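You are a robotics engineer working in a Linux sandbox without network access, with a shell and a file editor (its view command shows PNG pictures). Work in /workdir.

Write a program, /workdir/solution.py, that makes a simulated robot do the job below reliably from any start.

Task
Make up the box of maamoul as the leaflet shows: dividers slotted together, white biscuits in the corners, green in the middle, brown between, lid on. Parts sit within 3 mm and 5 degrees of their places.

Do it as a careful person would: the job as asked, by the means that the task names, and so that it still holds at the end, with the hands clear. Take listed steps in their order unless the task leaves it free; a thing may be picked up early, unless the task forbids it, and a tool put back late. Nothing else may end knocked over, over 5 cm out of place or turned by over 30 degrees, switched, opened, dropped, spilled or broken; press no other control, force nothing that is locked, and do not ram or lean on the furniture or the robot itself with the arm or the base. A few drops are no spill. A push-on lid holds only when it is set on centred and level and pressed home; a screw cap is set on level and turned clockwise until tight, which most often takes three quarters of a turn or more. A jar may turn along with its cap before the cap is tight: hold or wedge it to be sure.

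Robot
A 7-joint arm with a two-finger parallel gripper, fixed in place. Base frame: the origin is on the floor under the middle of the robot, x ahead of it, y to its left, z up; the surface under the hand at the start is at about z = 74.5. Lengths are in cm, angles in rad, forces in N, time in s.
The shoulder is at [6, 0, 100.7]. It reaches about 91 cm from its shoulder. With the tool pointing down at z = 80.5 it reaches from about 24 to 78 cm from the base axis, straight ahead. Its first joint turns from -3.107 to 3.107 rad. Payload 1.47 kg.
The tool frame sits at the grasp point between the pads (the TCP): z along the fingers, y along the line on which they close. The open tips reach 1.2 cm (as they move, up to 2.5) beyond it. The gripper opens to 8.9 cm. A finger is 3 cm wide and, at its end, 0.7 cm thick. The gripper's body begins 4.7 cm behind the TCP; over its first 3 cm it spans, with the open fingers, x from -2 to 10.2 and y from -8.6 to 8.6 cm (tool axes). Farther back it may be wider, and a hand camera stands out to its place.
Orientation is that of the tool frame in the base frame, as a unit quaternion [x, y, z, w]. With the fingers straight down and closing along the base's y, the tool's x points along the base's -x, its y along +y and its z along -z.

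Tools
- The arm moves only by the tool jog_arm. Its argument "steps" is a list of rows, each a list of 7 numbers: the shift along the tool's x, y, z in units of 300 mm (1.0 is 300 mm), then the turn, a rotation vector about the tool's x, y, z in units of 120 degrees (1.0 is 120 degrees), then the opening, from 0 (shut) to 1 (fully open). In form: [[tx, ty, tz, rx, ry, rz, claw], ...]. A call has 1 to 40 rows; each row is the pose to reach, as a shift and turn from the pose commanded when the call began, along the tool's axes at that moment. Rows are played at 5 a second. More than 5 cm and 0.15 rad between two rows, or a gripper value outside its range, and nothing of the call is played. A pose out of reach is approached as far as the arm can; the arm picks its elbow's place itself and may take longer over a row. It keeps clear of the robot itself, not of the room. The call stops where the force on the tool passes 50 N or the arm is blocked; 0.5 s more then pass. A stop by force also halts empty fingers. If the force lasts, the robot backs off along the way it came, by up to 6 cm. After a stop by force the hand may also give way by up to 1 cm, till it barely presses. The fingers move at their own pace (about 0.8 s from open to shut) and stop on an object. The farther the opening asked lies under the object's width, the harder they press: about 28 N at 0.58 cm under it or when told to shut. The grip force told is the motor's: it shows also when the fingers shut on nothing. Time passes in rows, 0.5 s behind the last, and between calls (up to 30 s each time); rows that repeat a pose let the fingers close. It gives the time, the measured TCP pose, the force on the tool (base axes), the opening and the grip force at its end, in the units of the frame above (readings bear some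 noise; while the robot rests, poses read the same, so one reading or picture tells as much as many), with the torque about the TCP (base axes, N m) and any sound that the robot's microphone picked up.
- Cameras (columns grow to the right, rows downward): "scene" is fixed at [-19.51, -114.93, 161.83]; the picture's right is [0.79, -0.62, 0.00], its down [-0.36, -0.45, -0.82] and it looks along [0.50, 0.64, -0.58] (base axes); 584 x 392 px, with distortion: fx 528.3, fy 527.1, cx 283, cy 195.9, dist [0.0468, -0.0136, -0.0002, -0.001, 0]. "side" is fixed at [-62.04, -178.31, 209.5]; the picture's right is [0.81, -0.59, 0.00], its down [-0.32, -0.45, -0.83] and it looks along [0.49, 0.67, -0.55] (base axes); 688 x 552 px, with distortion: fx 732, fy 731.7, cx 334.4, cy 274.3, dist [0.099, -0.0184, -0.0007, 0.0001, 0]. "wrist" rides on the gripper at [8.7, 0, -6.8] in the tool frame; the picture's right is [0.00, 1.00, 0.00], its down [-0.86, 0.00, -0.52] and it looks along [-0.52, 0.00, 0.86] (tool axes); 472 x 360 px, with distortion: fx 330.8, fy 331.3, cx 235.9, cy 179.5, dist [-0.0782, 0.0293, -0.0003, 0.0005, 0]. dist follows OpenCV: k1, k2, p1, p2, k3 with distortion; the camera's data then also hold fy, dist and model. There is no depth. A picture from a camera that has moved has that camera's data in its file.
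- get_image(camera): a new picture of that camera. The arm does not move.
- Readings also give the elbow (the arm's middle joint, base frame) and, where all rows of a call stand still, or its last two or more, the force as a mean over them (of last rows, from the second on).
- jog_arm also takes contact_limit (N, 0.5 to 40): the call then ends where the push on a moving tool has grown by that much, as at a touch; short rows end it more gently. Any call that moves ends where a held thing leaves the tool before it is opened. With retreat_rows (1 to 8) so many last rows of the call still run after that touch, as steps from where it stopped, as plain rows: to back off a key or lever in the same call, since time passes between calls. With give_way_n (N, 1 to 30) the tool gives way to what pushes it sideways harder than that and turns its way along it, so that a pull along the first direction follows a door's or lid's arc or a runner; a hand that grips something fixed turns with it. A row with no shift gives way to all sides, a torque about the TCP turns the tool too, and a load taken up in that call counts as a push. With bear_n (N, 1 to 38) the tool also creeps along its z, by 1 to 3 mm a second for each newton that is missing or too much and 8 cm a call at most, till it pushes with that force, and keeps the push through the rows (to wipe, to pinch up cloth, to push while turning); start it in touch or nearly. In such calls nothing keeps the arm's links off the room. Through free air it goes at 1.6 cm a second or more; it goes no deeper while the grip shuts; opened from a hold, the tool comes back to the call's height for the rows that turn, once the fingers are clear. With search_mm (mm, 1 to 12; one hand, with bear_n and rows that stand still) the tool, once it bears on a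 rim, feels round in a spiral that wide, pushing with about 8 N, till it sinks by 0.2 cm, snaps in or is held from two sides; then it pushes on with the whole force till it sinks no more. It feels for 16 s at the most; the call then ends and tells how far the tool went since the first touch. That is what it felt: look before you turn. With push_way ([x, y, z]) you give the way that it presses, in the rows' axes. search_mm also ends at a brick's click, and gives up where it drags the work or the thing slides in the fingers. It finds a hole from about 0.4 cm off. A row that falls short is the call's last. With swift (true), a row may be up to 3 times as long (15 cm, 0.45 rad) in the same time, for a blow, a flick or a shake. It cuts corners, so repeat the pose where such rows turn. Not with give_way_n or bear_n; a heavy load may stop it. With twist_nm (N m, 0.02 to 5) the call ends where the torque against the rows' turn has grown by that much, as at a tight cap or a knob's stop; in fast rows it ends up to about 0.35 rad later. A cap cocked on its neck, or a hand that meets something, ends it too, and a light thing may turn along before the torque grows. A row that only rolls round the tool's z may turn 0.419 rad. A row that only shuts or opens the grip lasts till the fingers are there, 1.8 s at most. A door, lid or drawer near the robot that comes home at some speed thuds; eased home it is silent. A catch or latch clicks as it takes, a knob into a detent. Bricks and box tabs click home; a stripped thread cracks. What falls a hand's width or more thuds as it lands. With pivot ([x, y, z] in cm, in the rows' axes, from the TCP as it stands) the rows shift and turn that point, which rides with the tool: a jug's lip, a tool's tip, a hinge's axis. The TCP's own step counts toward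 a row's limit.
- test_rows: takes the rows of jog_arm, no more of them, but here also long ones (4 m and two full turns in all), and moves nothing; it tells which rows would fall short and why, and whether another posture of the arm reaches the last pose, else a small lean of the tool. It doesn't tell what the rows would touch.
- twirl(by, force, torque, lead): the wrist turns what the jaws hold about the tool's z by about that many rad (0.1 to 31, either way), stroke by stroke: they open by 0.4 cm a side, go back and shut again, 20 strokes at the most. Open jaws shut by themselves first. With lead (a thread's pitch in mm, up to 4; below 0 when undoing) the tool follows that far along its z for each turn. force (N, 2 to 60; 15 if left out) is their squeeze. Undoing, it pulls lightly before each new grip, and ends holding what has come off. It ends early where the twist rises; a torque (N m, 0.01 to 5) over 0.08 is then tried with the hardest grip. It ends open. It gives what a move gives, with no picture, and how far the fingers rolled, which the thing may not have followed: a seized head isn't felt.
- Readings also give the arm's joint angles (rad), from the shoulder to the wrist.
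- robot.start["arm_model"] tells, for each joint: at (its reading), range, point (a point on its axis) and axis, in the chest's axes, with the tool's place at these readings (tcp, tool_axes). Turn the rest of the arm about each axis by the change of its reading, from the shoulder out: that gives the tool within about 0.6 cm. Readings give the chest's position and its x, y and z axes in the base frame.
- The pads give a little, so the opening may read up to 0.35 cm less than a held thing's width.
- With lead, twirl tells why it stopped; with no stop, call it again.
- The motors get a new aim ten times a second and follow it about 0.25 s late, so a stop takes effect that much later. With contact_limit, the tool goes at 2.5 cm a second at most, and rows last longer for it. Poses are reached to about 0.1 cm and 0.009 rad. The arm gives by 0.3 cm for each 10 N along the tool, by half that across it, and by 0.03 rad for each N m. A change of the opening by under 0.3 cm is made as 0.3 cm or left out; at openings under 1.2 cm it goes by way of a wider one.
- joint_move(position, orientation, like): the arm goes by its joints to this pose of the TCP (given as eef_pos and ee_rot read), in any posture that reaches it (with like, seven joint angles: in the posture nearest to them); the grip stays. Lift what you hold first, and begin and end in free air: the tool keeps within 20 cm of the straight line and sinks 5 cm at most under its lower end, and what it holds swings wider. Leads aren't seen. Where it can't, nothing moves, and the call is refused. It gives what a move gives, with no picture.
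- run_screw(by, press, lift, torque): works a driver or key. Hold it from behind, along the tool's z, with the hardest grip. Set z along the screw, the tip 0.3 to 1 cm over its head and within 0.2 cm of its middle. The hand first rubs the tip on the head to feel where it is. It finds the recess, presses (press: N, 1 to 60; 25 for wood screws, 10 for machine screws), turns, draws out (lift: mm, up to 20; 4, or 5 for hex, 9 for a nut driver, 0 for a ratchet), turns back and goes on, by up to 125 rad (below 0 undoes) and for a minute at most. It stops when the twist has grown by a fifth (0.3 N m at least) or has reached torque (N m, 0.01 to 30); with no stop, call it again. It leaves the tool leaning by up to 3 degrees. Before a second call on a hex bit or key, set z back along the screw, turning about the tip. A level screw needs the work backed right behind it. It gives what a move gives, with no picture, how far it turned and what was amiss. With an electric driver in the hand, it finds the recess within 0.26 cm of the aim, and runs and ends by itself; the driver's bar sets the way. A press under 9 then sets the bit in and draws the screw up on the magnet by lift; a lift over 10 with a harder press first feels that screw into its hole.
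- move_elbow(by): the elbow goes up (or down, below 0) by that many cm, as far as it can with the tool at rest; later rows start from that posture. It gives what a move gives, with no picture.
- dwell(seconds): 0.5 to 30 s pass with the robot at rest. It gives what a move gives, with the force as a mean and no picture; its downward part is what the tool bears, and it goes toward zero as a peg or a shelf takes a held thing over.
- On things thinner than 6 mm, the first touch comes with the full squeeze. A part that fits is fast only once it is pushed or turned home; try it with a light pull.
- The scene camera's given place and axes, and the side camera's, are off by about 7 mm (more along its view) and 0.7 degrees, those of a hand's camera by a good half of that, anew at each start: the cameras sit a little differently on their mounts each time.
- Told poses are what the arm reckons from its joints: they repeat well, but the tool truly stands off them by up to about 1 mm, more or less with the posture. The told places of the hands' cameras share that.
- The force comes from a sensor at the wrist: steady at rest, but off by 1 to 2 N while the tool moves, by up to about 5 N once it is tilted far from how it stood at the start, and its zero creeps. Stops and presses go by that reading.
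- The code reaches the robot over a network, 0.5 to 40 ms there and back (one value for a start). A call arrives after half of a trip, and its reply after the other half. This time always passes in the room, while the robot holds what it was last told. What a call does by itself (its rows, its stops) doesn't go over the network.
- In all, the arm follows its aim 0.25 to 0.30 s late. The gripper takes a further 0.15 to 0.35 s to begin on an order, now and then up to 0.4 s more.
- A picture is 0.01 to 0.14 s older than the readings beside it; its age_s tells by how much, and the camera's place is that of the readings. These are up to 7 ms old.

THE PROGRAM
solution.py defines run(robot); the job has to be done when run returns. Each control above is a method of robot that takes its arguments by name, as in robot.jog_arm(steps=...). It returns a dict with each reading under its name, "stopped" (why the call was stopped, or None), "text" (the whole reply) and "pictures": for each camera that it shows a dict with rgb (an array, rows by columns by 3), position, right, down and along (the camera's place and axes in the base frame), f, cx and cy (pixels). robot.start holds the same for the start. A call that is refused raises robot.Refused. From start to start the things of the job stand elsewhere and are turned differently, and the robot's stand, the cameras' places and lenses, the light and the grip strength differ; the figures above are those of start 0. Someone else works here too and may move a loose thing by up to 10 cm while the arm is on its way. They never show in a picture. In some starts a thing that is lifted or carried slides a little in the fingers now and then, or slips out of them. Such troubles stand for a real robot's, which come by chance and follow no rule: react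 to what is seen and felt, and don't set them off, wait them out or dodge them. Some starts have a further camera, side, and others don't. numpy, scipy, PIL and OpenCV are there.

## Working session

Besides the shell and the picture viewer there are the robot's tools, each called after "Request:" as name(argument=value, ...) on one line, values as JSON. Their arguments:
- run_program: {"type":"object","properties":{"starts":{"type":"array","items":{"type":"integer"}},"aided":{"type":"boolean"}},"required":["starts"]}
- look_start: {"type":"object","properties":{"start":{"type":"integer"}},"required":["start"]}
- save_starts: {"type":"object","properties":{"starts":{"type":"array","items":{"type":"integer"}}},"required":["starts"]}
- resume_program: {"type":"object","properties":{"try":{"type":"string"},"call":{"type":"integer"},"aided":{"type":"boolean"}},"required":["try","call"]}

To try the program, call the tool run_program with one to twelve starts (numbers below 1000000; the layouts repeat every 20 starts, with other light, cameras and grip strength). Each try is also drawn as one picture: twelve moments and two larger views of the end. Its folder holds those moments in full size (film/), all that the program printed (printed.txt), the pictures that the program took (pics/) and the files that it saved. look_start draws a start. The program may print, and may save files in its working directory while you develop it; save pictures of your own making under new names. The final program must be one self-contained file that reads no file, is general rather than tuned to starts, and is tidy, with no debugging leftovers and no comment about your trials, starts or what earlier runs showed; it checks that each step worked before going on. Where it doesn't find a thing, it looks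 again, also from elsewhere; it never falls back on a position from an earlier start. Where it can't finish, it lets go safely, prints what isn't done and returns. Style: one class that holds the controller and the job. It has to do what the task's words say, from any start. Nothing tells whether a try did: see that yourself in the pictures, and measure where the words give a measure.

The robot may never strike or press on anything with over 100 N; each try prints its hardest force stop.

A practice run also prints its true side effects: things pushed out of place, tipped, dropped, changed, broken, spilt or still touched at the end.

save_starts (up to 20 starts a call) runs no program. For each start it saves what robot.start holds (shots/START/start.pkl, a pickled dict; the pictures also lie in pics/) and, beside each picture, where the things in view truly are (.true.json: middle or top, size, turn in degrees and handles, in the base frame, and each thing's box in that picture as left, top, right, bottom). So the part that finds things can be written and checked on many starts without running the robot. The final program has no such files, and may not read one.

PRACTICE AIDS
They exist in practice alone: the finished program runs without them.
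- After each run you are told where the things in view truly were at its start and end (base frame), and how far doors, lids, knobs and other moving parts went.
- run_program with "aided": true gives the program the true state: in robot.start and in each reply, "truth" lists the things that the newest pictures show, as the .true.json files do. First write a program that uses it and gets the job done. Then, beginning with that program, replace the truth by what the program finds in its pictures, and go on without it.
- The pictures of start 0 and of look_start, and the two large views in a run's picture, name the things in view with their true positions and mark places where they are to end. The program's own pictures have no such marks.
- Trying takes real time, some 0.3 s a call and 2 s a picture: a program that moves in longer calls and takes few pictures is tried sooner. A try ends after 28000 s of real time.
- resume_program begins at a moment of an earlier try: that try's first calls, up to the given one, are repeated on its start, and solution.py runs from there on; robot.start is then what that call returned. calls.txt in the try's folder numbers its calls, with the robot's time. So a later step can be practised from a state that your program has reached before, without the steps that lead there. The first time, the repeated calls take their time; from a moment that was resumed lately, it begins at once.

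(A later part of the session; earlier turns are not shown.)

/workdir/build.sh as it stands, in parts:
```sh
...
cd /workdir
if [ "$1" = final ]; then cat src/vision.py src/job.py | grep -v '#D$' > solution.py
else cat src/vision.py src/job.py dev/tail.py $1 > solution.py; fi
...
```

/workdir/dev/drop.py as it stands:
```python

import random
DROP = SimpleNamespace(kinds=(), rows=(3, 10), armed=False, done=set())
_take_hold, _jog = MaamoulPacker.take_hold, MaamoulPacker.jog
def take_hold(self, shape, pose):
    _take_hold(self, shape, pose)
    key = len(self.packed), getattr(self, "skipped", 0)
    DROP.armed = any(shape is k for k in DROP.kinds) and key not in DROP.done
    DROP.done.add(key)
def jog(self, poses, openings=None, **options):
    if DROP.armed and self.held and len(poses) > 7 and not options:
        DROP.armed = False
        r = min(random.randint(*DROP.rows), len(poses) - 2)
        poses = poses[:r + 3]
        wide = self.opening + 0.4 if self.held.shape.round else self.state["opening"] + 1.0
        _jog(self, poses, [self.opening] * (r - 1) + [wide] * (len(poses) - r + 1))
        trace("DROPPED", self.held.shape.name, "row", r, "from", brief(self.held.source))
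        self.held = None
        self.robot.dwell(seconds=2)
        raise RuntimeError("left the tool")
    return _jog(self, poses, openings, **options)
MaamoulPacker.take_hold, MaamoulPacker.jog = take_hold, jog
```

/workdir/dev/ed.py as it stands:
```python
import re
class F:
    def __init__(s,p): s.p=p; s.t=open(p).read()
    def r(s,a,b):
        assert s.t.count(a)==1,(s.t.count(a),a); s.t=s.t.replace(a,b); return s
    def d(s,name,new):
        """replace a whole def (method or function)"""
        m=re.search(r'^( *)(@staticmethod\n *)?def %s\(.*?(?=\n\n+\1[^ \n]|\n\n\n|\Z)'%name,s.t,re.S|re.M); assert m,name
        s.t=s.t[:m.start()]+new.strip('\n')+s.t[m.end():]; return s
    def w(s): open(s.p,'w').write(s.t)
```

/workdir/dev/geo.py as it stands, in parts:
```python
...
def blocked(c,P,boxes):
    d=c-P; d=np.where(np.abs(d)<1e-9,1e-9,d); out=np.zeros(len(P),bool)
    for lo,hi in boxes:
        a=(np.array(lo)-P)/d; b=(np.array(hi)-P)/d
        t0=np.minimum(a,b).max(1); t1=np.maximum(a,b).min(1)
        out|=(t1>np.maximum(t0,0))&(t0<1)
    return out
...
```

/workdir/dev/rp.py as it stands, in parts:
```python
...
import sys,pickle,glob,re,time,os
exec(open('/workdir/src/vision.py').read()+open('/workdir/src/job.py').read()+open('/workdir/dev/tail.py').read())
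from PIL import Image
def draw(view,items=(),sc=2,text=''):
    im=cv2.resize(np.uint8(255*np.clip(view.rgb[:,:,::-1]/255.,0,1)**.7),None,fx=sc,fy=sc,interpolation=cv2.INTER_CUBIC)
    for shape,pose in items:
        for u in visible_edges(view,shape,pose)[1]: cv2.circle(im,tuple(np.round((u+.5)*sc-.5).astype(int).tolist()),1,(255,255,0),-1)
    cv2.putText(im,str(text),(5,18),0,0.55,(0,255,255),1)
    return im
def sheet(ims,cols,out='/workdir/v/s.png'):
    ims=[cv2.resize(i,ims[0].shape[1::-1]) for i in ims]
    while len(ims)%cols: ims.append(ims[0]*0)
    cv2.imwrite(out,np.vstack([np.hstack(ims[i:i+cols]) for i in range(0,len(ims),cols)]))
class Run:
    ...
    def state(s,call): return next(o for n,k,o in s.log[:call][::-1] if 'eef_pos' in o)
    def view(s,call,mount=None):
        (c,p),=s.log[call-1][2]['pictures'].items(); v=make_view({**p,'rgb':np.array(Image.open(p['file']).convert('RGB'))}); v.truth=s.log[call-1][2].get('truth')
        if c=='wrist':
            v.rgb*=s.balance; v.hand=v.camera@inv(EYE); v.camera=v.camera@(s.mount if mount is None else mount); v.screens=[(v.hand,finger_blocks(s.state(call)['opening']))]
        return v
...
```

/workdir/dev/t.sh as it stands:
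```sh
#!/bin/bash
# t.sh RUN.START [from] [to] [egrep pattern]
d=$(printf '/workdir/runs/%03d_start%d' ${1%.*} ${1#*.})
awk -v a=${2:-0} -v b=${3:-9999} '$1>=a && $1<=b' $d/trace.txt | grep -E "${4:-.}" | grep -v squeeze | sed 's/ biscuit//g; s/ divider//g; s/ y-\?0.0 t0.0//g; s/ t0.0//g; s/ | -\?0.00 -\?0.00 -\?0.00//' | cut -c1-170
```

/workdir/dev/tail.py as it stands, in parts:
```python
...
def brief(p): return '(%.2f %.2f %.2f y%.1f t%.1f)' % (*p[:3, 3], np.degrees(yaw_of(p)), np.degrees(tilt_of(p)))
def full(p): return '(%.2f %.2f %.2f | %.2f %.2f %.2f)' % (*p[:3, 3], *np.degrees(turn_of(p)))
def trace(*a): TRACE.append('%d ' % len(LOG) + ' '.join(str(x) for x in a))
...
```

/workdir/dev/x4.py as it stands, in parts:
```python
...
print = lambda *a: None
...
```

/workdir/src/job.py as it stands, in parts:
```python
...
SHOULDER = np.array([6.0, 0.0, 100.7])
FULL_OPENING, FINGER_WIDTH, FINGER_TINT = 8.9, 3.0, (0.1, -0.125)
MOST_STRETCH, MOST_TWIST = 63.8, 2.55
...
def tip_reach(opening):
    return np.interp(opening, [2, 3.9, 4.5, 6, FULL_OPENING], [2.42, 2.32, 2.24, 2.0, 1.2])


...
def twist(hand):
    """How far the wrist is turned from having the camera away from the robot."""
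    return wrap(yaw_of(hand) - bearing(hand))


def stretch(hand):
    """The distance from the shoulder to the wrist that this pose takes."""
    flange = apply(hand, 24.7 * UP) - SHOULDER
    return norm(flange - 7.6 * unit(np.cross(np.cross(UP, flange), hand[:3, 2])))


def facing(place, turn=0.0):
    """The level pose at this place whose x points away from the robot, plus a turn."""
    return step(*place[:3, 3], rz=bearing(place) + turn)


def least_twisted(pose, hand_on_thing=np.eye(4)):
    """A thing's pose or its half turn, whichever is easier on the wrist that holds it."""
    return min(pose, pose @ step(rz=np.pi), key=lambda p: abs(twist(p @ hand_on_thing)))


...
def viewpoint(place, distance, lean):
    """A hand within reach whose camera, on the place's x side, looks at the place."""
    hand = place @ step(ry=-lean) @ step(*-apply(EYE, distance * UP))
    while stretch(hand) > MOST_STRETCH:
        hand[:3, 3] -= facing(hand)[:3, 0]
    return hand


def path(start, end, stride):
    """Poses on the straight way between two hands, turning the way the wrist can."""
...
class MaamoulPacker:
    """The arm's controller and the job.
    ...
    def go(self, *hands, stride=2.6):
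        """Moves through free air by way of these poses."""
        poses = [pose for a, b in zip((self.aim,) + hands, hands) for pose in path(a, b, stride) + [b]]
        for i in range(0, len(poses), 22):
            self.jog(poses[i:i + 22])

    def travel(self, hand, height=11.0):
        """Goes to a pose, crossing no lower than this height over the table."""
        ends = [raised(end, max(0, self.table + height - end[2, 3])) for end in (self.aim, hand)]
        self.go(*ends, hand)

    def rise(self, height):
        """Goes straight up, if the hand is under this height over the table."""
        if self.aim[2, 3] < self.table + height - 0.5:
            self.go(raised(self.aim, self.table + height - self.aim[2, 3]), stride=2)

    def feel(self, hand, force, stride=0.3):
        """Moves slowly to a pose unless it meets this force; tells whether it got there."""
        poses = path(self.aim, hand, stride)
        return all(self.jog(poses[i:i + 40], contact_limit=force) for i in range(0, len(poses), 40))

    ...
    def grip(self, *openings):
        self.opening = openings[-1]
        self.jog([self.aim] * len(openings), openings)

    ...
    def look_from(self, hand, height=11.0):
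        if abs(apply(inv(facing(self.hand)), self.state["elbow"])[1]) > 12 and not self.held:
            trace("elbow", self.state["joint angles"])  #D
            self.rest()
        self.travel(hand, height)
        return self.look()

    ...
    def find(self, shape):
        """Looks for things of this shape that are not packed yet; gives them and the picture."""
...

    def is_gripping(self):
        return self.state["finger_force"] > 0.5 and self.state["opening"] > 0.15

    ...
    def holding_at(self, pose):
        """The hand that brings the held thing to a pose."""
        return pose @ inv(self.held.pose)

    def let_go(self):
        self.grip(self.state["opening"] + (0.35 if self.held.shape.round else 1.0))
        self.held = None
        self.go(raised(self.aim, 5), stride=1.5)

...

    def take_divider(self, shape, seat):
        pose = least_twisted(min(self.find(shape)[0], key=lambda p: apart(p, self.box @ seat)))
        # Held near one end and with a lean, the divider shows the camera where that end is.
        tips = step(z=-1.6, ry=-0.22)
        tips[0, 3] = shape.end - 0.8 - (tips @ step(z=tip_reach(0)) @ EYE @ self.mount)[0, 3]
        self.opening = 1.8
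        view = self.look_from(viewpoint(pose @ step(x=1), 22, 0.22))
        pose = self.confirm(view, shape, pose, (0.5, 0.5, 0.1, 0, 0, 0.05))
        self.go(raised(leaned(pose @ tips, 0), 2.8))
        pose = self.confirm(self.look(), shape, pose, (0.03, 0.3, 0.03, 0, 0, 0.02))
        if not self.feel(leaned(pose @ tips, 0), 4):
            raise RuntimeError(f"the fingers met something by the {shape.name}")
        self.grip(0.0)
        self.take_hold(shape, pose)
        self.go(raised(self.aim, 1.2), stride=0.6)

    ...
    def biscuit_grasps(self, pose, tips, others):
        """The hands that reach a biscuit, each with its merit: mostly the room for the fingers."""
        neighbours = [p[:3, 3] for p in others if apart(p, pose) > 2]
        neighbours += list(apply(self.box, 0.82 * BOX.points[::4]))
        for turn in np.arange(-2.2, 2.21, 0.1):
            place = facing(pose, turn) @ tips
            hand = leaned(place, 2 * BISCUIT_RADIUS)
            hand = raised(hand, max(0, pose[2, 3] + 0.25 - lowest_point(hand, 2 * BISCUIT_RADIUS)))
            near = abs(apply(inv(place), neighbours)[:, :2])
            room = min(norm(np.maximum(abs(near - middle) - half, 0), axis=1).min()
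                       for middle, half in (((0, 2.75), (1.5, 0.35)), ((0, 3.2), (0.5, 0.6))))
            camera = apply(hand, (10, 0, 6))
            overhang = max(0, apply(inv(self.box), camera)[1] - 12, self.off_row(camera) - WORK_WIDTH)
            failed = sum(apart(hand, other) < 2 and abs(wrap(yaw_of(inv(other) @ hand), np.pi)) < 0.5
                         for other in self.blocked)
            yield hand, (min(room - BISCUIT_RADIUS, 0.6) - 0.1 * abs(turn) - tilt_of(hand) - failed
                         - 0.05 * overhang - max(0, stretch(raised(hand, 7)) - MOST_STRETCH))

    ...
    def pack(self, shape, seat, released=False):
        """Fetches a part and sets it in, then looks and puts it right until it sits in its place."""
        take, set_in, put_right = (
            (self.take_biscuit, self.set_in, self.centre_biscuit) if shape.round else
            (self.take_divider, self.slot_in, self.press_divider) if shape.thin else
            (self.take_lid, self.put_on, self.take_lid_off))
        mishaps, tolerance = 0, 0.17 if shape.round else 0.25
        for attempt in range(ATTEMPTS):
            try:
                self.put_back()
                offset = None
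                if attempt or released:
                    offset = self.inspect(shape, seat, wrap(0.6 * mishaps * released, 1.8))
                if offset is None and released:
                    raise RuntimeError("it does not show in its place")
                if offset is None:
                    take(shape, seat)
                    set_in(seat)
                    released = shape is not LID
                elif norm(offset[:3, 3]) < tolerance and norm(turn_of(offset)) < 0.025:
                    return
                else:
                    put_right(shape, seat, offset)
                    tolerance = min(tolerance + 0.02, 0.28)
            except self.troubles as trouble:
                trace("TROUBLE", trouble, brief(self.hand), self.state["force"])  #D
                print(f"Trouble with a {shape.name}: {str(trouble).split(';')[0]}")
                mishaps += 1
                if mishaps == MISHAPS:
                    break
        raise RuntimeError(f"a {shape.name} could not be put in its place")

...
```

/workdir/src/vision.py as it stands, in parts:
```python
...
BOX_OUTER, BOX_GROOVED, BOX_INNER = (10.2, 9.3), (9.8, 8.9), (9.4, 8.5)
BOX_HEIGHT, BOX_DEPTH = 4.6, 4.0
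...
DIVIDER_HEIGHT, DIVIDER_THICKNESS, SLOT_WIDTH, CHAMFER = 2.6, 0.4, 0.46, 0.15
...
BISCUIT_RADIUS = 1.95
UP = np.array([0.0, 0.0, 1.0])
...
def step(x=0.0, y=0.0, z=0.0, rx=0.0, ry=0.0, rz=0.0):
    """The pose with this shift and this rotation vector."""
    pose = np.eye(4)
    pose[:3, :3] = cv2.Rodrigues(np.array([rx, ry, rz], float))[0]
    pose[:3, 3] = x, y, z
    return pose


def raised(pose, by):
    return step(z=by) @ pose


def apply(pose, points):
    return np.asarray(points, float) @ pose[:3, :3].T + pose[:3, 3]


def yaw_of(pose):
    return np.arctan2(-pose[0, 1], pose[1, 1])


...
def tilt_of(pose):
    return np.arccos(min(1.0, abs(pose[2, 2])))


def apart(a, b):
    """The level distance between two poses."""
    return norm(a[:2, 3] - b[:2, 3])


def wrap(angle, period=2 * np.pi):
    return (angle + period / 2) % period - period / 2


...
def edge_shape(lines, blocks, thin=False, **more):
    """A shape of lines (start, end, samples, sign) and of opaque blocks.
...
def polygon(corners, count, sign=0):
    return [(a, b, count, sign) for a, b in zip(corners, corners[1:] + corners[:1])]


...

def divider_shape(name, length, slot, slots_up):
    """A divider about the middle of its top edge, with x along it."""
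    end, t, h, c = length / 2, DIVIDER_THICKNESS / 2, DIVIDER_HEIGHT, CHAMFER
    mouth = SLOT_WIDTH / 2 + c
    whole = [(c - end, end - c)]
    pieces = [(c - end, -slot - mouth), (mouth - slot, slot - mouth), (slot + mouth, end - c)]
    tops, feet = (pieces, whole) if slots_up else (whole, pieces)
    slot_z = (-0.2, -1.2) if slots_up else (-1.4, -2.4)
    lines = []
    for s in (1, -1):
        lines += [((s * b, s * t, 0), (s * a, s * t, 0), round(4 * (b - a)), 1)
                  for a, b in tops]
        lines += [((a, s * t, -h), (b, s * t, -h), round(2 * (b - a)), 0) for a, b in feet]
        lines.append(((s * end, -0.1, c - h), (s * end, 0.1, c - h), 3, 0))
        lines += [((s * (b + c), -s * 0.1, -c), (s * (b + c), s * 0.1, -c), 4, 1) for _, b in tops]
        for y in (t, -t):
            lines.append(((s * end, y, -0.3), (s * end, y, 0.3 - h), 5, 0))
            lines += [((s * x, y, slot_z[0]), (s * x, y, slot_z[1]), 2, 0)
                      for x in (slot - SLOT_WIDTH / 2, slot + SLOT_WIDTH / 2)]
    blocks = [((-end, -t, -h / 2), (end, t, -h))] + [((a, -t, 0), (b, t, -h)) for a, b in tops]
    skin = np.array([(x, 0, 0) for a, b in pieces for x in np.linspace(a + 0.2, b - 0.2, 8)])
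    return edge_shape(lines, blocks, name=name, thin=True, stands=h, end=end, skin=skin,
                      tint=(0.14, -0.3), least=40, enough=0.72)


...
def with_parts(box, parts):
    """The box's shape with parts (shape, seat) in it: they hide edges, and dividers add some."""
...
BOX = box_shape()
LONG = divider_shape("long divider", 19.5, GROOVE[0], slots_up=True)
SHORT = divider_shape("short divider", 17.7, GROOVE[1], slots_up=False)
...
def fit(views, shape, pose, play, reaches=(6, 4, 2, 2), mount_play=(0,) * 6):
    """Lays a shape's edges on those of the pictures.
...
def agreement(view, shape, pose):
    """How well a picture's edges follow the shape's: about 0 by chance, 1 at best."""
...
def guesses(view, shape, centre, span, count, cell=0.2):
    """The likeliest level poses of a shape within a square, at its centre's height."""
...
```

```bash
cd /workdir && for s in 1 3 5 12; do grep -E "DROPPED|STATE" runs/020_start$s/trace.txt | sed 's/ from.*//; s/ divider//; s/STATE//' | tr '\n' ' ' | sed "s/'long ', //g; s/'short', //g; s/DROPPED//g"; echo; done; python3 - <<'E'
import sys; sys.path.insert(0,'dev')
from rp import *
ims=[]
for s in (1,3,5,12):
    R=Run(f'20.{s}')
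    for m in re.finditer(r'(\d+) STATE',R.trace):
        c=R.pics[R.pics.index(int(m[1]))-1]; ims.append(draw(R.view(c),(),1,f'{s}:{c}'))
sheet(ims,4)
E
```

```text
29  long row 3 34  [([-22.8, -5.3, -2.8], 88, 0, [75.0, 77.6]), ([-18.0, -5.6, -2.8], 88, 0, [75.0, 77.6])] 44  long row 7 49  [([-22.8, -5.3, -2.8], 88, 0, [75.0, 77.6]), ([-14.6, -4.4, -3.2], 79, 85, [75.5, 76.3])] 59  short row 6 64  [([11.1, -5.9, -3.3], -87, 6, [74.5, 77.1]), ([22.9, -9.4, -2.8], -81, 0, [75.0, 77.6])] 74  short row 8 79  [([12.1, -6.0, -3.7], -86, 57, [74.4, 76.3]), ([12.9, -5.1, -3.8], -83, 57, [74.4, 76.2])] 
28  long row 8 33  [([-22.9, -5.9, -2.9], -71, 0, [75.0, 77.6]), ([-6.9, 0.7, -0.8], -34, 101, [75.1, 81.7])] 43  long row 6 49  [([-15.7, -4.3, -3.3], -57, 92, [75.6, 76.3]), ([-6.9, 0.7, -0.8], -34, 101, [75.1, 81.7])] 59  short row 3 65  [([21.1, 5.8, -4.0], -67, 90, [75.0, 75.4]), ([23.1, 6.8, -2.9], -66, 0, [75.0, 77.6])] 76  short row 10 81  [([21.1, 5.8, -4.0], -67, 90, [75.0, 75.4]), ([5.1, 1.5, -1.7], -78, 93, [75.1, 79.9])] 
28  long row 10 33  [([-23.8, 0.3, -2.8], -85, 0, [75.0, 77.6]), ([-5.6, -0.3, -1.4], 61, 104, [75.1, 80.3])] 43  long row 4 48  [([-20.6, -0.1, -3.4], 88, 90, [75.0, 76.4]), ([-5.6, -0.3, -1.4], 61, 104, [75.1, 80.3])] 58  short row 4 64  [([13.2, 4.0, -4.4], 84, 90, [74.5, 74.9]), ([22.8, 4.3, -2.8], 86, 0, [75.0, 77.6])] 74  short row 6 80  [([13.3, 4.1, -4.4], 85, 90, [74.5, 74.9]), ([12.9, 3.1, -3.7], 80, 107, [74.6, 76.2])] 
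29  long row 8 34  [([-22.0, -3.3, -2.9], -88, 0, [75.0, 77.6]), ([-13.9, -1.9, -3.3], 83, 90, [75.7, 76.1])] 44  long row 3 49  [([-22.0, -3.4, -2.9], -88, 5, [75.0, 77.6]), ([-13.9, -1.9, -3.3], 83, 90, [75.7, 76.1])] 59  short row 4 64  [([18.0, -0.1, -3.2], 65, 90, [75.7, 76.2]), ([24.2, -0.8, -2.9], 77, 0, [75.0, 77.6])] 74  short row 7 79  [([18.0, -0.1, -3.2], 65, 90, [75.7, 76.2]), ([13.8, -0.6, -3.4], 82, 1, [74.5, 77.1])] 
```

View /workdir/v/s.png

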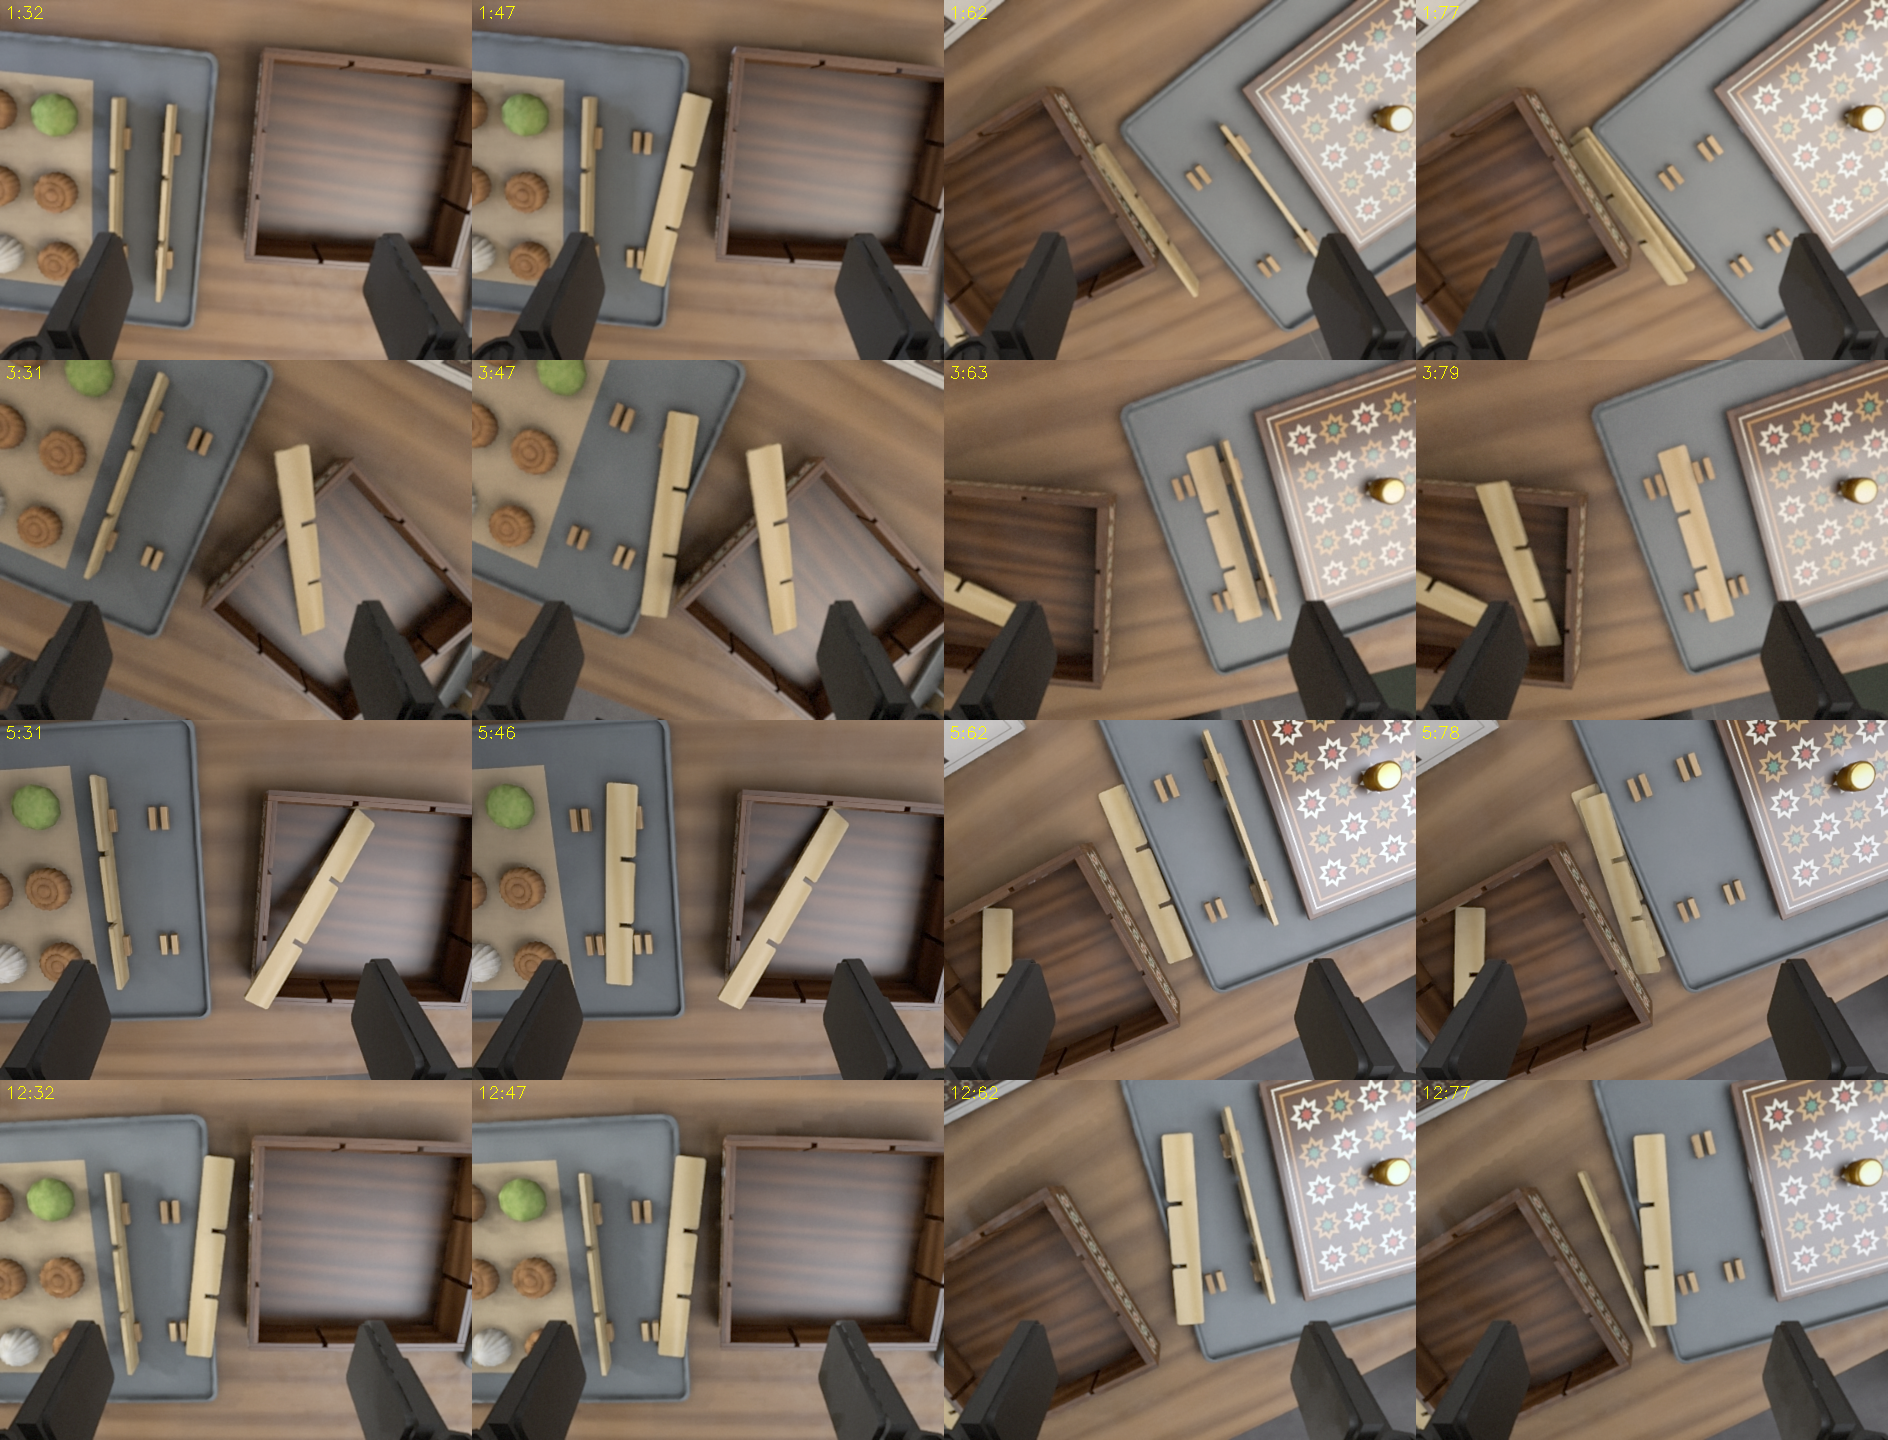

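```bash
cd /workdir
python3 - <<'E'
import sys; sys.path.insert(0,'dev')
from ed import F
V=F('src/vision.py')
V.r('''def divider_shape(''','''def face_shape(end, slot, slots_up):
    """A divider that lies flat, about the middle of its face, with its top edge toward y."""
    h, w = DIVIDER_HEIGHT / 2, SLOT_WIDTH / 2
    corners = [(-end, h, 0), (-end, -h, 0), (end, -h, 0), (end, h, 0)]
    for x in (slot, -slot):
        corners += [(x + w, h, 0), (x + w, 0, 0), (x - w, 0, 0), (x - w, h, 0)]
    sides = polygon(list(np.multiply(corners, 1 if slots_up else -1)), 0)
    return edge_shape([(a, b, round(4 * norm(b - a) ** 0.6), 1) for a, b, _, _ in sides], [],
                      least=70, enough=0.65)


def divider_shape(''')
V.r('''tint=(0.14, -0.3), least=40, enough=0.72)''','''tint=(0.14, -0.3), least=40, enough=0.72, face=face_shape(end, slot, slots_up))''').w()
E
cat > dev/fl.py <<'E'
import sys; sys.path.insert(0,'dev')
from rp import *
def lying(views, shape, centre):
    face, play, poses = shape.face, (1, 1, 1, 0.2, 0.2, 0.1), []
    for view in views:
        for height in (1, 2.5, 4):
            for guess in guesses(view, face, centre + height * UP, 50, 3):
                for flip in (0, np.pi):
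                    pose, _ = fit([view], face, guess @ step(rz=flip), (1, 1, 1, 0, 0.05, 0.1), (10, 6, 4))
                    poses.append(fit(views, face, pose, play, (12, 8, 6, 4, 2, 2))[0])
    return sorted(poses, key=lambda p: -np.mean([agreement(v, face, p) for v in views]))
ims=[]
for s in (1,3,5,12):
    R=Run(f'20.{s}')
    for k,m in enumerate(re.finditer(r'(\d+) STATE',R.trace)):
        i=R.pics.index(int(m[1])); vs=[R.view(c) for c in R.pics[i-1:i+1]]; sh=LONG if k<2 else SHORT
        eye,al=vs[0].camera[:3,3],vs[0].camera[:3,2]; t0=time.time()
        P=lying(vs,sh,eye+al*(74.55-eye[2])/al[2]); p=P[0]
        T=min([t for t in vs[1].truth if t['name']==sh.name],key=lambda t:norm(t['centre']-p[:3,3]))
        print(s,k,brief(p),[round(agreement(v,sh.face,p),2) for v in vs],'flip',round(np.mean([agreement(v,sh.face,p@step(rz=np.pi)) for v in vs]),2),'err',np.round(apply(inv(p),T['centre'])+[0,0,.2],2),T['tilt'],'roll %.0f pitch %.0f'%tuple(np.degrees(np.arcsin(p[2,1::-1]))),round(time.time()-t0,1))
E
python3 dev/fl.py
```

```text
1 0 (47.78 9.09 78.03 y-2.4 t17.7) [0.34, 0.44] flip 0.25 err [-0.13  1.39 -1.17] 0 roll -18 pitch 0 1.5
1 1 (48.94 6.65 76.33 y169.4 t1.6) [0.95, 0.94] flip 0.59 err [ 0.04  0.07 -0.23] 85 roll -1 pitch -1 1.4
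1 2 (43.75 -31.90 77.39 y-170.4 t12.9) [0.31, 0.39] flip 0.38 err [-0.   -0.74 -1.09] 0 roll -13 pitch -1 1.3
1 3 (56.34 -29.11 85.13 y98.4 t11.8) [0.26, 0.42] flip 0.33 err [  9.98   4.97 -10.26] 57 roll 11 pitch -3 1.3
3 0 (50.41 12.83 78.66 y-140.6 t19.2) [0.94, 0.91] flip 0.57 err [ 0.05 -0.02 -0.06] 101 roll -8 pitch -17 1.4
3 1 (48.55 22.78 76.25 y-165.4 t2.0) [0.94, 0.91] flip 0.58 err [-0.05  0.01 -0.15] 92 roll -2 pitch -1 1.3
3 2 (45.98 -15.22 75.55 y-175.7 t3.7) [0.91, 0.89] flip 0.55 err [-0.02 -0.05 -0.15] 90 roll 4 pitch -0 1.3
3 3 (47.22 1.21 77.92 y-6.3 t14.3) [0.92, 0.94] flip 0.53 err [-0.13  0.07 -0.2 ] 93 roll 2 pitch 14 1.4
5 0 (45.87 27.59 77.89 y-171.8 t18.2) [0.96, 0.95] flip 0.56 err [-0.2  -0.14  0.02] 104 roll -13 pitch 13 1.4
5 1 (36.36 39.36 75.86 y-142.1 t3.7) [0.96, 0.94] flip 0.55 err [-0.18 -0.02  0.03] 90 roll -3 pitch -3 1.4
5 2 (61.19 16.02 74.87 y34.4 t0.2) [0.93, 0.94] flip 0.53 err [0.14 0.   0.03] 90 roll -0 pitch -0 1.4
5 3 (60.19 15.60 75.45 y29.5 t10.0) [0.77, 0.83] flip 0.46 err [ 0.23 -0.01  0.15] 107 roll -10 pitch 1 1.3
12 0 (39.95 36.28 76.20 y-142.5 t1.8) [0.95, 0.93] flip 0.58 err [ 0.01  0.1  -0.1 ] 90 roll -2 pitch -0 1.4
12 1 (39.94 36.28 76.21 y-142.5 t1.3) [0.95, 0.93] flip 0.58 err [ 0.    0.1  -0.11] 90 roll -1 pitch 0 1.4
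12 2 (63.29 14.42 76.26 y-160.6 t4.1) [0.92, 0.94] flip 0.53 err [-0.07  0.13 -0.07] 90 roll 4 pitch -0 1.4
12 3 (63.30 14.44 76.30 y-160.6 t3.8) [0.93, 0.92] flip 0.54 err [-0.05  0.15 -0.11] 90 roll 4 pitch -0 1.4
```

```bash
cd /workdir && grep -c "def lying\|def pinch_fallen" src/*.py; python3 - <<'E'
import sys; sys.path.insert(0,'dev')
from ed import F
V=F('src/vision.py')
V.t=V.t.rstrip('\n')+'''


def lying(views, face, centre):
    """The pose of the face of a divider that the pictures show lying about flat, or None."""
    def merit(pose):
        return np.mean([agreement(view, face, pose) for view in views])

    rough = [fit([view], face, guess @ step(rz=turn), (1, 1, 1, 0, 0.05, 0.1), (10, 6, 4))[0]
             for view in views for height in (1, 2.5, 4)
             for guess in guesses(view, face, centre + height * UP, 50, 3) for turn in (0, np.pi)]
    pose = max((fit(views, face, p, (1, 1, 1, 0.2, 0.2, 0.1), (12, 8, 6, 4, 2, 2))[0] for p in rough),
               key=merit)
    return pose if merit(pose) > face.enough else None
'''
V.w()
J=F('src/job.py')
J.r('''    def is_gripping(self):''','''    def hindrance(self, hand, opening):
        """What speaks against a grasp: the box in the fingers' way, and earlier touches there."""
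        edges = apply(inv(hand) @ self.box, with_parts(BOX, self.packed).points)
        edges = abs(edges[edges[:, 2] > -tip_reach(opening) - 0.2, :2])
        room = norm(np.maximum(edges - (FINGER_WIDTH / 2, opening / 2 + 0.8), 0), axis=1)
        touches = sum(apart(hand, other) < 2 and abs(wrap(yaw_of(inv(other) @ hand), np.pi)) < 0.5
                      for other in self.blocked)
        return 2 * (1 - room.min(initial=1)) + touches

    def is_gripping(self):''')
J.r('''        neighbours = [p[:3, 3] for p in others if apart(p, pose) > 2]
        neighbours += list(apply(self.box, 0.82 * BOX.points[::4]))
''','''        neighbours = [p[:3, 3] for p in others if apart(p, pose) > 2] + [SHOULDER]
''')
J.r('''            failed = sum(apart(hand, other) < 2 and abs(wrap(yaw_of(inv(other) @ hand), np.pi)) < 0.5
                         for other in self.blocked)
            yield hand, (min(room - BISCUIT_RADIUS, 0.6) - 0.1 * abs(turn) - tilt_of(hand) - failed
                         - 0.05 * overhang - max(0, stretch(raised(hand, 7)) - MOST_STRETCH))''',
'''            yield hand, (min(room - BISCUIT_RADIUS, 0.6) - self.hindrance(hand, 4.8)
                         - 0.1 * abs(turn) - tilt_of(hand) - 0.05 * overhang
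                         - max(0, stretch(raised(hand, 7)) - MOST_STRETCH))''')
J.r('''    def take_divider(self, shape, seat):
        pose = least_twisted(min(self.find(shape)[0], key=lambda p: apart(p, self.box @ seat)))
''','''    def pinch_fallen(self, shape):
        """Takes a divider that has fallen flat by its long edges; tells whether there is one."""
        self.rise(10)
        self.opening = FULL_OPENING
        place = (self.homes[shape.name] + raised(self.box, -BOX_HEIGHT)) / 2
        views = [self.look_from(viewpoint(facing(place, turn), 34, 0.3)) for turn in (-0.7, 0.7)]
        face = lying(views, shape.face, place[:3, 3])
        if face is None:
            return False
        self.opening = DIVIDER_HEIGHT + 0.8
        hand = min((least_twisted(face) @ step(x=x, z=tip_reach(self.opening) - 0.7) for x in range(-4, 5)),
                   key=lambda h: self.hindrance(h, self.opening) + 0.05 * apart(h, face))
        grasp = inv(face) @ hand
        views.append(self.look_from(hand @ step(z=6)))
        face, _ = fit(views, shape.face, face, (0.5, 0.5, 0.5, 0.1, 0.1, 0.1))
        trace("FALLEN", full(face), full(grasp), [round(agreement(v, shape.face, face), 2) for v in views])  #D
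        if not self.feel(face @ grasp, 3, stride=0.2) and (inv(face @ grasp) @ self.hand)[2, 3] > 0.7:
            self.blocked.append(self.hand)
            raise RuntimeError("the fingers met something by the fallen divider")
        self.grip(0.0)
        trace("PINCHED", full(inv(face @ grasp) @ self.hand), self.state["opening"], self.state["force"])  #D
        self.take_hold(shape, face)
        self.go(self.aim @ step(z=1.2), stride=0.6)
        return True

    def stand_up(self):
        """Stands the pinched divider on edge across a corner of the box, and gives its pose.

        The rim keeps it flat while the hand rolls over, until the fingers snap onto its faces.
        """
        rests = [self.box @ step(*np.multiply((i, j), BOX_INNER), rz=np.arctan2(i, -j))
                 @ step(y=6, z=DIVIDER_THICKNESS) for i in (1, -1) for j in (1, -1)]
        rest = max((r for r in rests if abs(twist(self.holding_at(r))) < 2), key=lambda r: norm(r[:2, 3]))
        hand = self.holding_at(rest)
        self.travel(raised(hand, 1.5))
        self.feel(raised(hand, -0.7), 5, stride=0.2)
        edge = rest @ step(y=-DIVIDER_HEIGHT / 2)
        trace("RESTING", full(inv(hand) @ self.hand), self.state["opening"], self.state["force"])  #D
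        for roll in np.arange(0.1, 1.0, 0.1):
            self.jog([self.holding_at(edge @ step(z=-0.2, rx=-roll) @ step(y=DIVIDER_HEIGHT / 2 * np.cos(roll)))], [0.0])
            trace("ROLL", round(roll, 1), self.state["opening"], self.state["force"], self.state["wrist_torque"], (self.state["stopped"] or "")[:50], self.state["elbow"])  #D
            if self.state["opening"] < 2 * DIVIDER_THICKNESS:
                break
        self.go(raised(self.aim, 2), raised(hand, 2), stride=1)
        if not self.is_gripping() or self.state["opening"] > 2 * DIVIDER_THICKNESS:
            raise RuntimeError("the fallen divider does not turn upright")
        self.feel(raised(hand, -1.5), 6, stride=0.15)
        trace("STOOD", full(inv(hand) @ self.hand), self.state["opening"], self.state["force"])  #D
        self.let_go()
        return raised(rest, DIVIDER_HEIGHT - DIVIDER_THICKNESS)

    def take_divider(self, shape, seat):
        pose = least_twisted(self.stand_up() if self.mishaps and self.pinch_fallen(shape) else
                             min(self.find(shape)[0], key=lambda p: apart(p, self.box @ seat)))
''')
J.r('''        mishaps, tolerance = 0, 0.17 if shape.round else 0.25
''','''        self.mishaps, self.blocked = 0, []
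        tolerance = 0.17 if shape.round else 0.25
''').r('0.6 * mishaps *','0.6 * self.mishaps *').r('''                mishaps += 1
                if mishaps ==''','''                self.mishaps += 1
                if self.mishaps ==''').r('''        self.held = None
        self.blocked = []
''','''        self.held = None
        self.mishaps, self.blocked = 0, []
''')
J.w()
E
cat dev/drop.py > dev/x5.py; cat >> dev/x5.py <<'E'
DROP.kinds = (LONG, SHORT); DROP.rows = (4, 9)
_pack = MaamoulPacker.pack
def pack(self, shape, seat, **k):
    if shape.round: raise LookupError("end of test")
    return _pack(self, shape, seat, **k)
MaamoulPacker.pack = pack
print = lambda t: trace("PRINT", t[:60]) if "Traceback" not in t else __import__("builtins").print(t)
E
./build.sh dev/x5.py
```

```text
src/job.py:0
src/vision.py:0
1219 solution.py
```

Request:
run_program(starts=[3,12], aided=true)

```text
start 3: the program ran to its end; ended at 166 s after 87 calls; force stops 0; side effects: none; picture: runs/021_start3/film.png
truly, at the start (base frame, cm): inlaid box middle [47.4, 6.6, 76.8], turned -109.0 degrees; long divider middle [49.5, 30.2, 76.3], turned 0.0 degrees; short divider middle [45.9, -12.9, 76.3], turned 5.0 degrees; long divider middle [49.5, 25.4, 76.3], turned 0.0 degrees; short divider middle [46.3, -17.5, 76.3], turned 5.0 degrees; walnut maamoul middle [42.0, 48.4, 76.3], turned -90.0 degrees; walnut maamoul middle [42.0, 42.4, 76.3], turned -53.0 degrees; walnut maamoul middle [49.5, 48.4, 76.3], turned -16.0 degrees; walnut maamoul middle [57.0, 48.4, 76.3], turned 21.0 degrees; date maamoul middle [42.0, 36.4, 76.0], turned -90.0 degrees; date maamoul middle [49.5, 42.4, 76.0], turned -53.0 degrees; date maamoul middle [49.5, 36.4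, 76.0], turned -16.0 degrees; date maamoul middle [57.0, 42.4, 76.0], turned 21.0 degrees; pistachio maamoul middle [57.0, 36.4, 76.1], turned -90.0 degrees; inlaid box lid middle [47.4, -30.0, 76.6], turned 5.0 degrees; divider tray middle [47.0, -25.0, 75.1], turned -85.0 degrees
truly, at the end (base frame, cm): inlaid box middle [47.7, 7.2, 76.8], turned -110.0 degrees; long divider middle [49.5, 30.2, 76.3], turned 0.0 degrees; short divider middle [45.9, -12.9, 76.3], turned 5.0 degrees; long divider middle [50.0, 20.9, 75.4], turned -1.0 degrees; short divider middle [46.3, -17.5, 76.3], turned 5.0 degrees; walnut maamoul middle [42.0, 48.4, 76.3], turned -90.0 degrees; walnut maamoul middle [42.0, 42.4, 76.3], turned -53.0 degrees; walnut maamoul middle [49.5, 48.4, 76.3], turned -16.0 degrees; walnut maamoul middle [57.0, 48.4, 76.3], turned 21.0 degrees; date maamoul middle [42.0, 36.4, 76.0], turned -90.0 degrees; date maamoul middle [49.5, 42.4, 76.0], turned -53.0 degrees; date maamoul middle [49.5, 36.4, 76.0], turned -16.0 degrees; date maamoul middle [57.0, 42.4, 76.0], turned 21.0 degrees; pistachio maamoul middle [57.0, 36.4, 76.1], turned -90.0 degrees; inlaid box lid middle [47.4, -30.0, 76.6], turned 5.0 degrees; maamoul tray middle [49.5, 37.2, 75.1], turned -90.0 degrees

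start 12: the program ran to its end; ended at 465 s after 245 calls; force stops 1, the hardest at 59 N; side effects: none; picture: runs/021_start12/film.png
truly, at the start (base frame, cm): inlaid box middle [51.1, 27.4, 76.8], turned -47.0 degrees; long divider middle [33.4, 41.1, 76.3], turned 46.0 degrees; short divider middle [64.8, 13.2, 76.3], turned 31.0 degrees; long divider middle [36.9, 37.8, 76.3], turned 46.0 degrees; short divider middle [67.1, 9.3, 76.3], turned 31.0 degrees; walnut maamoul middle [15.2, 48.5, 76.3], turned -44.0 degrees; walnut maamoul middle [19.5, 44.3, 76.3], turned -7.0 degrees; walnut maamoul middle [20.4, 53.9, 76.3], turned 30.0 degrees; walnut maamoul middle [25.6, 59.2, 76.3], turned 67.0 degrees; date maamoul middle [23.7, 40.1, 76.0], turned -44.0 degrees; date maamoul middle [24.7, 49.7, 76.0], turned -7.0 degrees; date maamoul middle [29.0, 45.5, 76.0], turned 30.0 degrees; date maamoul middle [29.9, 55.0, 76.0], turned 67.0 degrees; pistachio maamoul middle [34.2, 50.8, 76.1], turned -44.0 degrees; inlaid box lid middle [73.6, -1.5, 76.6], turned 31.0 degrees; maamoul tray middle [28.4, 46.0, 75.1], turned -44.0 degrees
truly, at the end (base frame, cm): inlaid box middle [51.7, 28.5, 76.8], turned -46.0 degrees; long divider middle [49.6, 26.4, 76.4], turned -46.0 degrees; short divider middle [54.0, 26.1, 76.4], turned 44.0 degrees; long divider middle [53.8, 30.5, 76.4], turned -46.0 degrees; short divider middle [59.0, 18.7, 74.7], turned 41.0 degrees; walnut maamoul middle [15.2, 48.5, 76.3], turned -44.0 degrees; walnut maamoul middle [19.5, 44.3, 76.3], turned -7.0 degrees; walnut maamoul middle [20.4, 53.8, 76.3], turned 30.0 degrees; walnut maamoul middle [25.7, 59.2, 76.3], turned 67.0 degrees; date maamoul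 middle [23.8, 40.1, 76.0], turned -44.0 degrees; date maamoul middle [24.7, 49.6, 76.0], turned -7.0 degrees; date maamoul middle [29.0, 45.4, 76.0], turned 30.0 degrees; date maamoul middle [30.0, 55.0, 76.0], turned 67.0 degrees; pistachio maamoul middle [34.3, 50.8, 76.1], turned -44.0 degrees; inlaid box lid middle [73.6, -1.5, 76.6], turned 31.0 degrees
```

```bash
cd /workdir && for s in 3 12; do bash dev/t.sh 21.$s 0 999 'FALLEN|PINCH|RESTING|ROLL|STOOD|TROUBLE|DROPPED' | sed 's/  \[[^]]*\]$//; s/ from.*//' | grep -v "left the tool (" | cut -c1-130 | head -52; echo; done
```

```text
28 DROPPED long row 6
38 FALLEN (49.93 20.66 75.70 | 0.20 51.44 -172.42) (0.00 0.00 1.65 | -0.00 0.00 180.00) [0.84, 0.9, 0.6]
39 TROUBLE the fingers met something by the fallen (50.03 16.41 82.22 y-0.1 t32.3) [0.5, 1.3, 2.4]
47 FALLEN (49.94 20.71 75.60 | -0.23 50.66 -172.67) (-0.00 0.00 1.65 | -0.00 0.00 180.00) [0.8, 0.89, 0.79]
48 TROUBLE the fingers met something by the fallen (50.04 16.57 82.24 y-0.1 t31.9) [0.6, 1.4, 2.0]
56 FALLEN (49.93 20.73 75.65 | -0.23 50.63 -172.67) (0.00 0.00 1.65 | -0.00 -0.00 180.00) [0.8, 0.89, 0.76]
57 TROUBLE the fingers met something by the fallen (49.97 16.60 82.26 y-0.5 t31.7) [0.9, 1.2, 2.3]
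66 FALLEN (49.94 20.73 75.62 | -0.21 50.69 -172.66) (0.00 -0.00 1.65 | 0.00 0.00 180.00) [0.79, 0.88, 0.76]
67 TROUBLE the fingers met something by the fallen (50.01 16.51 82.21 y-0.1 t32.2) [0.1, 1.2, 2.4]
75 FALLEN (49.95 20.71 75.69 | 0.21 -50.38 172.78) (-0.00 0.00 1.65 | -0.00 0.00 180.00) [0.78, 0.85, 0.72]
76 TROUBLE the fingers met something by the fallen (50.00 16.59 82.31 y-0.1 t31.9) [0.2, 1.5, 2.5]
84 FALLEN (49.98 20.74 75.74 | 0.86 -53.53 171.28) (0.00 0.00 1.65 | -0.00 -0.00 180.00) [0.77, 0.81, 0.56]
85 TROUBLE the fingers met something by the fallen (50.04 16.36 82.11 y-0.4 t33.6) [0.9, 1.3, 2.6]

29 DROPPED long row 9
38 FALLEN (45.26 30.43 78.20 | -22.56 16.19 -166.32) (-1.00 -0.00 1.65 | 0.00 0.00 180.00) [0.95, 0.89, 0.96]
40 PINCHED (-0.01 0.00 -0.04 | -0.19 -0.12 -0.03) 2.6 [0.1, -0.1, 0.2]
43 RESTING (-0.01 0.04 0.07 | -0.04 -0.11 0.14) 2.6 [0.4, 0.3, 0.5]
44 ROLL 0.1 2.6 [0.4, 1.3, 5.3] [-0.09, 0.12, -0.12]
45 ROLL 0.2 2.6 [-3.3, -0.6, 13.1] [-0.16, 0.2, 0.07]
46 ROLL 0.3 2.53 [-1.3, 1.2, 11.8] [0.1, 0.15, 0.12]
47 ROLL 0.4 2.44 [-0.8, 3.3, 12.1] [0.2, 0.0, 0.11]
48 ROLL 0.5 0.37 [-0.7, 0.7, 6.2] [-0.05, 0.01, 0.03]
50 STOOD (0.00 -0.10 -1.37 | -0.38 -0.12 0.03) 0.37 [0.9, 0.4, 2.8]
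81 DROPPED long row 9
90 FALLEN (39.11 34.07 78.52 | -23.98 18.51 171.35) (2.00 0.00 1.65 | -0.00 0.00 180.00) [0.92, 0.93, 0.97]
92 PINCHED (0.04 -0.06 0.01 | -0.44 -0.06 -0.03) 2.6 [-0.1, 0.6, -0.1]
95 RESTING (0.02 0.01 0.11 | -0.36 -0.06 -0.04) 2.6 [-0.1, 0.2, 0.6]
96 ROLL 0.1 2.6 [-1.2, -0.4, 5.1] [-0.15, 0.09, 0.08]
97 ROLL 0.2 2.55 [-1.6, 0.1, 8.5] [-0.07, 0.17, 0.14]
98 ROLL 0.3 2.53 [-1.0, 0.4, 10.6] [0.15, 0.14, 0.06]
99 ROLL 0.4 2.44 [-2.1, 0.3, 14.7] [0.24, 0.08, 0.19]
100 ROLL 0.5 0.37 [0.0, -2.7, 12.1] [-0.03, -0.07, 0.06]
102 STOOD (-0.07 0.02 -1.01 | -0.36 0.17 -0.04) 0.37 [0.0, 0.3, 0.3]
132 DROPPED short row 9
141 FALLEN (53.78 24.60 79.64 | 5.59 2.23 43.03) (0.00 0.00 1.65) [0.92, 0.92, 0.9]
143 PINCHED (0.00 0.02 0.02 | -0.05 0.39 -0.08) 2.6 [0.0, 0.3, 0.4]
146 RESTING (-0.01 0.04 0.19 | 0.04 0.10 0.06) 2.6 [-0.1, 0.2, 0.6]
147 ROLL 0.1 2.6 [-1.8, -0.6, 8.1] [-0.1, 0.14, -0.01]
148 ROLL 0.2 2.6 [-1.9, -0.8, 12.5] [-0.23, 0.11, -0.07]
149 ROLL 0.3 2.53 [1.5, -0.1, 10.6] [-0.29, -0.19, -0.14]
150 ROLL 0.4 2.48 [1.0, -0.6, 12.6] [-0.23, 0.02, -0.06]
151 ROLL 0.5 2.48 [-4.4, -1.6, 20.7] [-0.43, 0.18, -0.02]
152 ROLL 0.6 2.48 [-12.2, -3.3, 31.8] [-0.5, 0.39, -0.18]
153 ROLL 0.7 0.37 [-8.9, -0.1, 16.7] [0.38, -0.2, 0.25] stopped in row 1: the force on the tool passed its [16.89, 15.31, 123.79]
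155 STOOD (-0.03 0.04 -1.06 | -0.04 -0.15 0.22) 0.37 [0.1, 0.7, 0.2]
188 DROPPED short row 6
197 FALLEN (58.95 18.80 75.01 | -0.37 1.05 -138.98) (0.00 0.00 1.65 | -0.00 -0.00 180.00) [0.94, 0.94, 0.95]
198 TROUBLE the fingers met something by the fallen (59.13 18.59 81.52 y41.3 t2.0) [-0.4, 0.4, 0.7]
206 FALLEN (58.94 18.81 74.97 | -0.63 1.09 -138.95) (2.00 0.00 1.65 | -0.00 -0.00 180.00) [0.92, 0.95, 0.95]
207 TROUBLE the fingers met something by the fallen (57.54 17.28 81.53 y41.3 t1.8) [-0.1, 0.8, 0.4]
215 FALLEN (58.95 18.80 74.98 | -0.47 0.86 -138.99) (-2.00 -0.00 1.65 | 0.00 0.00 180.00) [0.93, 0.95, 0.95]
216 TROUBLE the fingers met something by the fallen (60.56 19.94 81.54 y41.1 t1.8) [0.1, 0.8, 0.5]
224 FALLEN (58.93 18.81 74.98 | -0.40 0.86 -138.99) (-4.00 -0.00 1.65 | 0.00 0.00 180.00) [0.94, 0.95, 0.95]
225 TROUBLE the fingers met something by the fallen (62.05 21.25 81.54 y41.2 t1.4) [-0.1, 0.3, 0.8]
233 FALLEN (58.94 18.80 75.00 | -0.48 1.32 -139.01) (2.00 0.00 1.65 | 0.00 0.00 180.00) [0.93, 0.94, 0.97]
234 TROUBLE the fingers met something by the fallen (57.51 17.26 81.53 y41.4 t1.7) [-0.3, 0.5, 0.8]
242 FALLEN (58.94 18.79 74.98 | -0.53 0.87 -138.98) (-4.00 0.00 1.65 | 0.00 0.00 180.00) [0.94, 0.94, 0.94]
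243 TROUBLE the fingers met something by the fallen (62.09 21.24 81.51 y41.3 t1.9) [-0.2, 0.5, 0.3]
```

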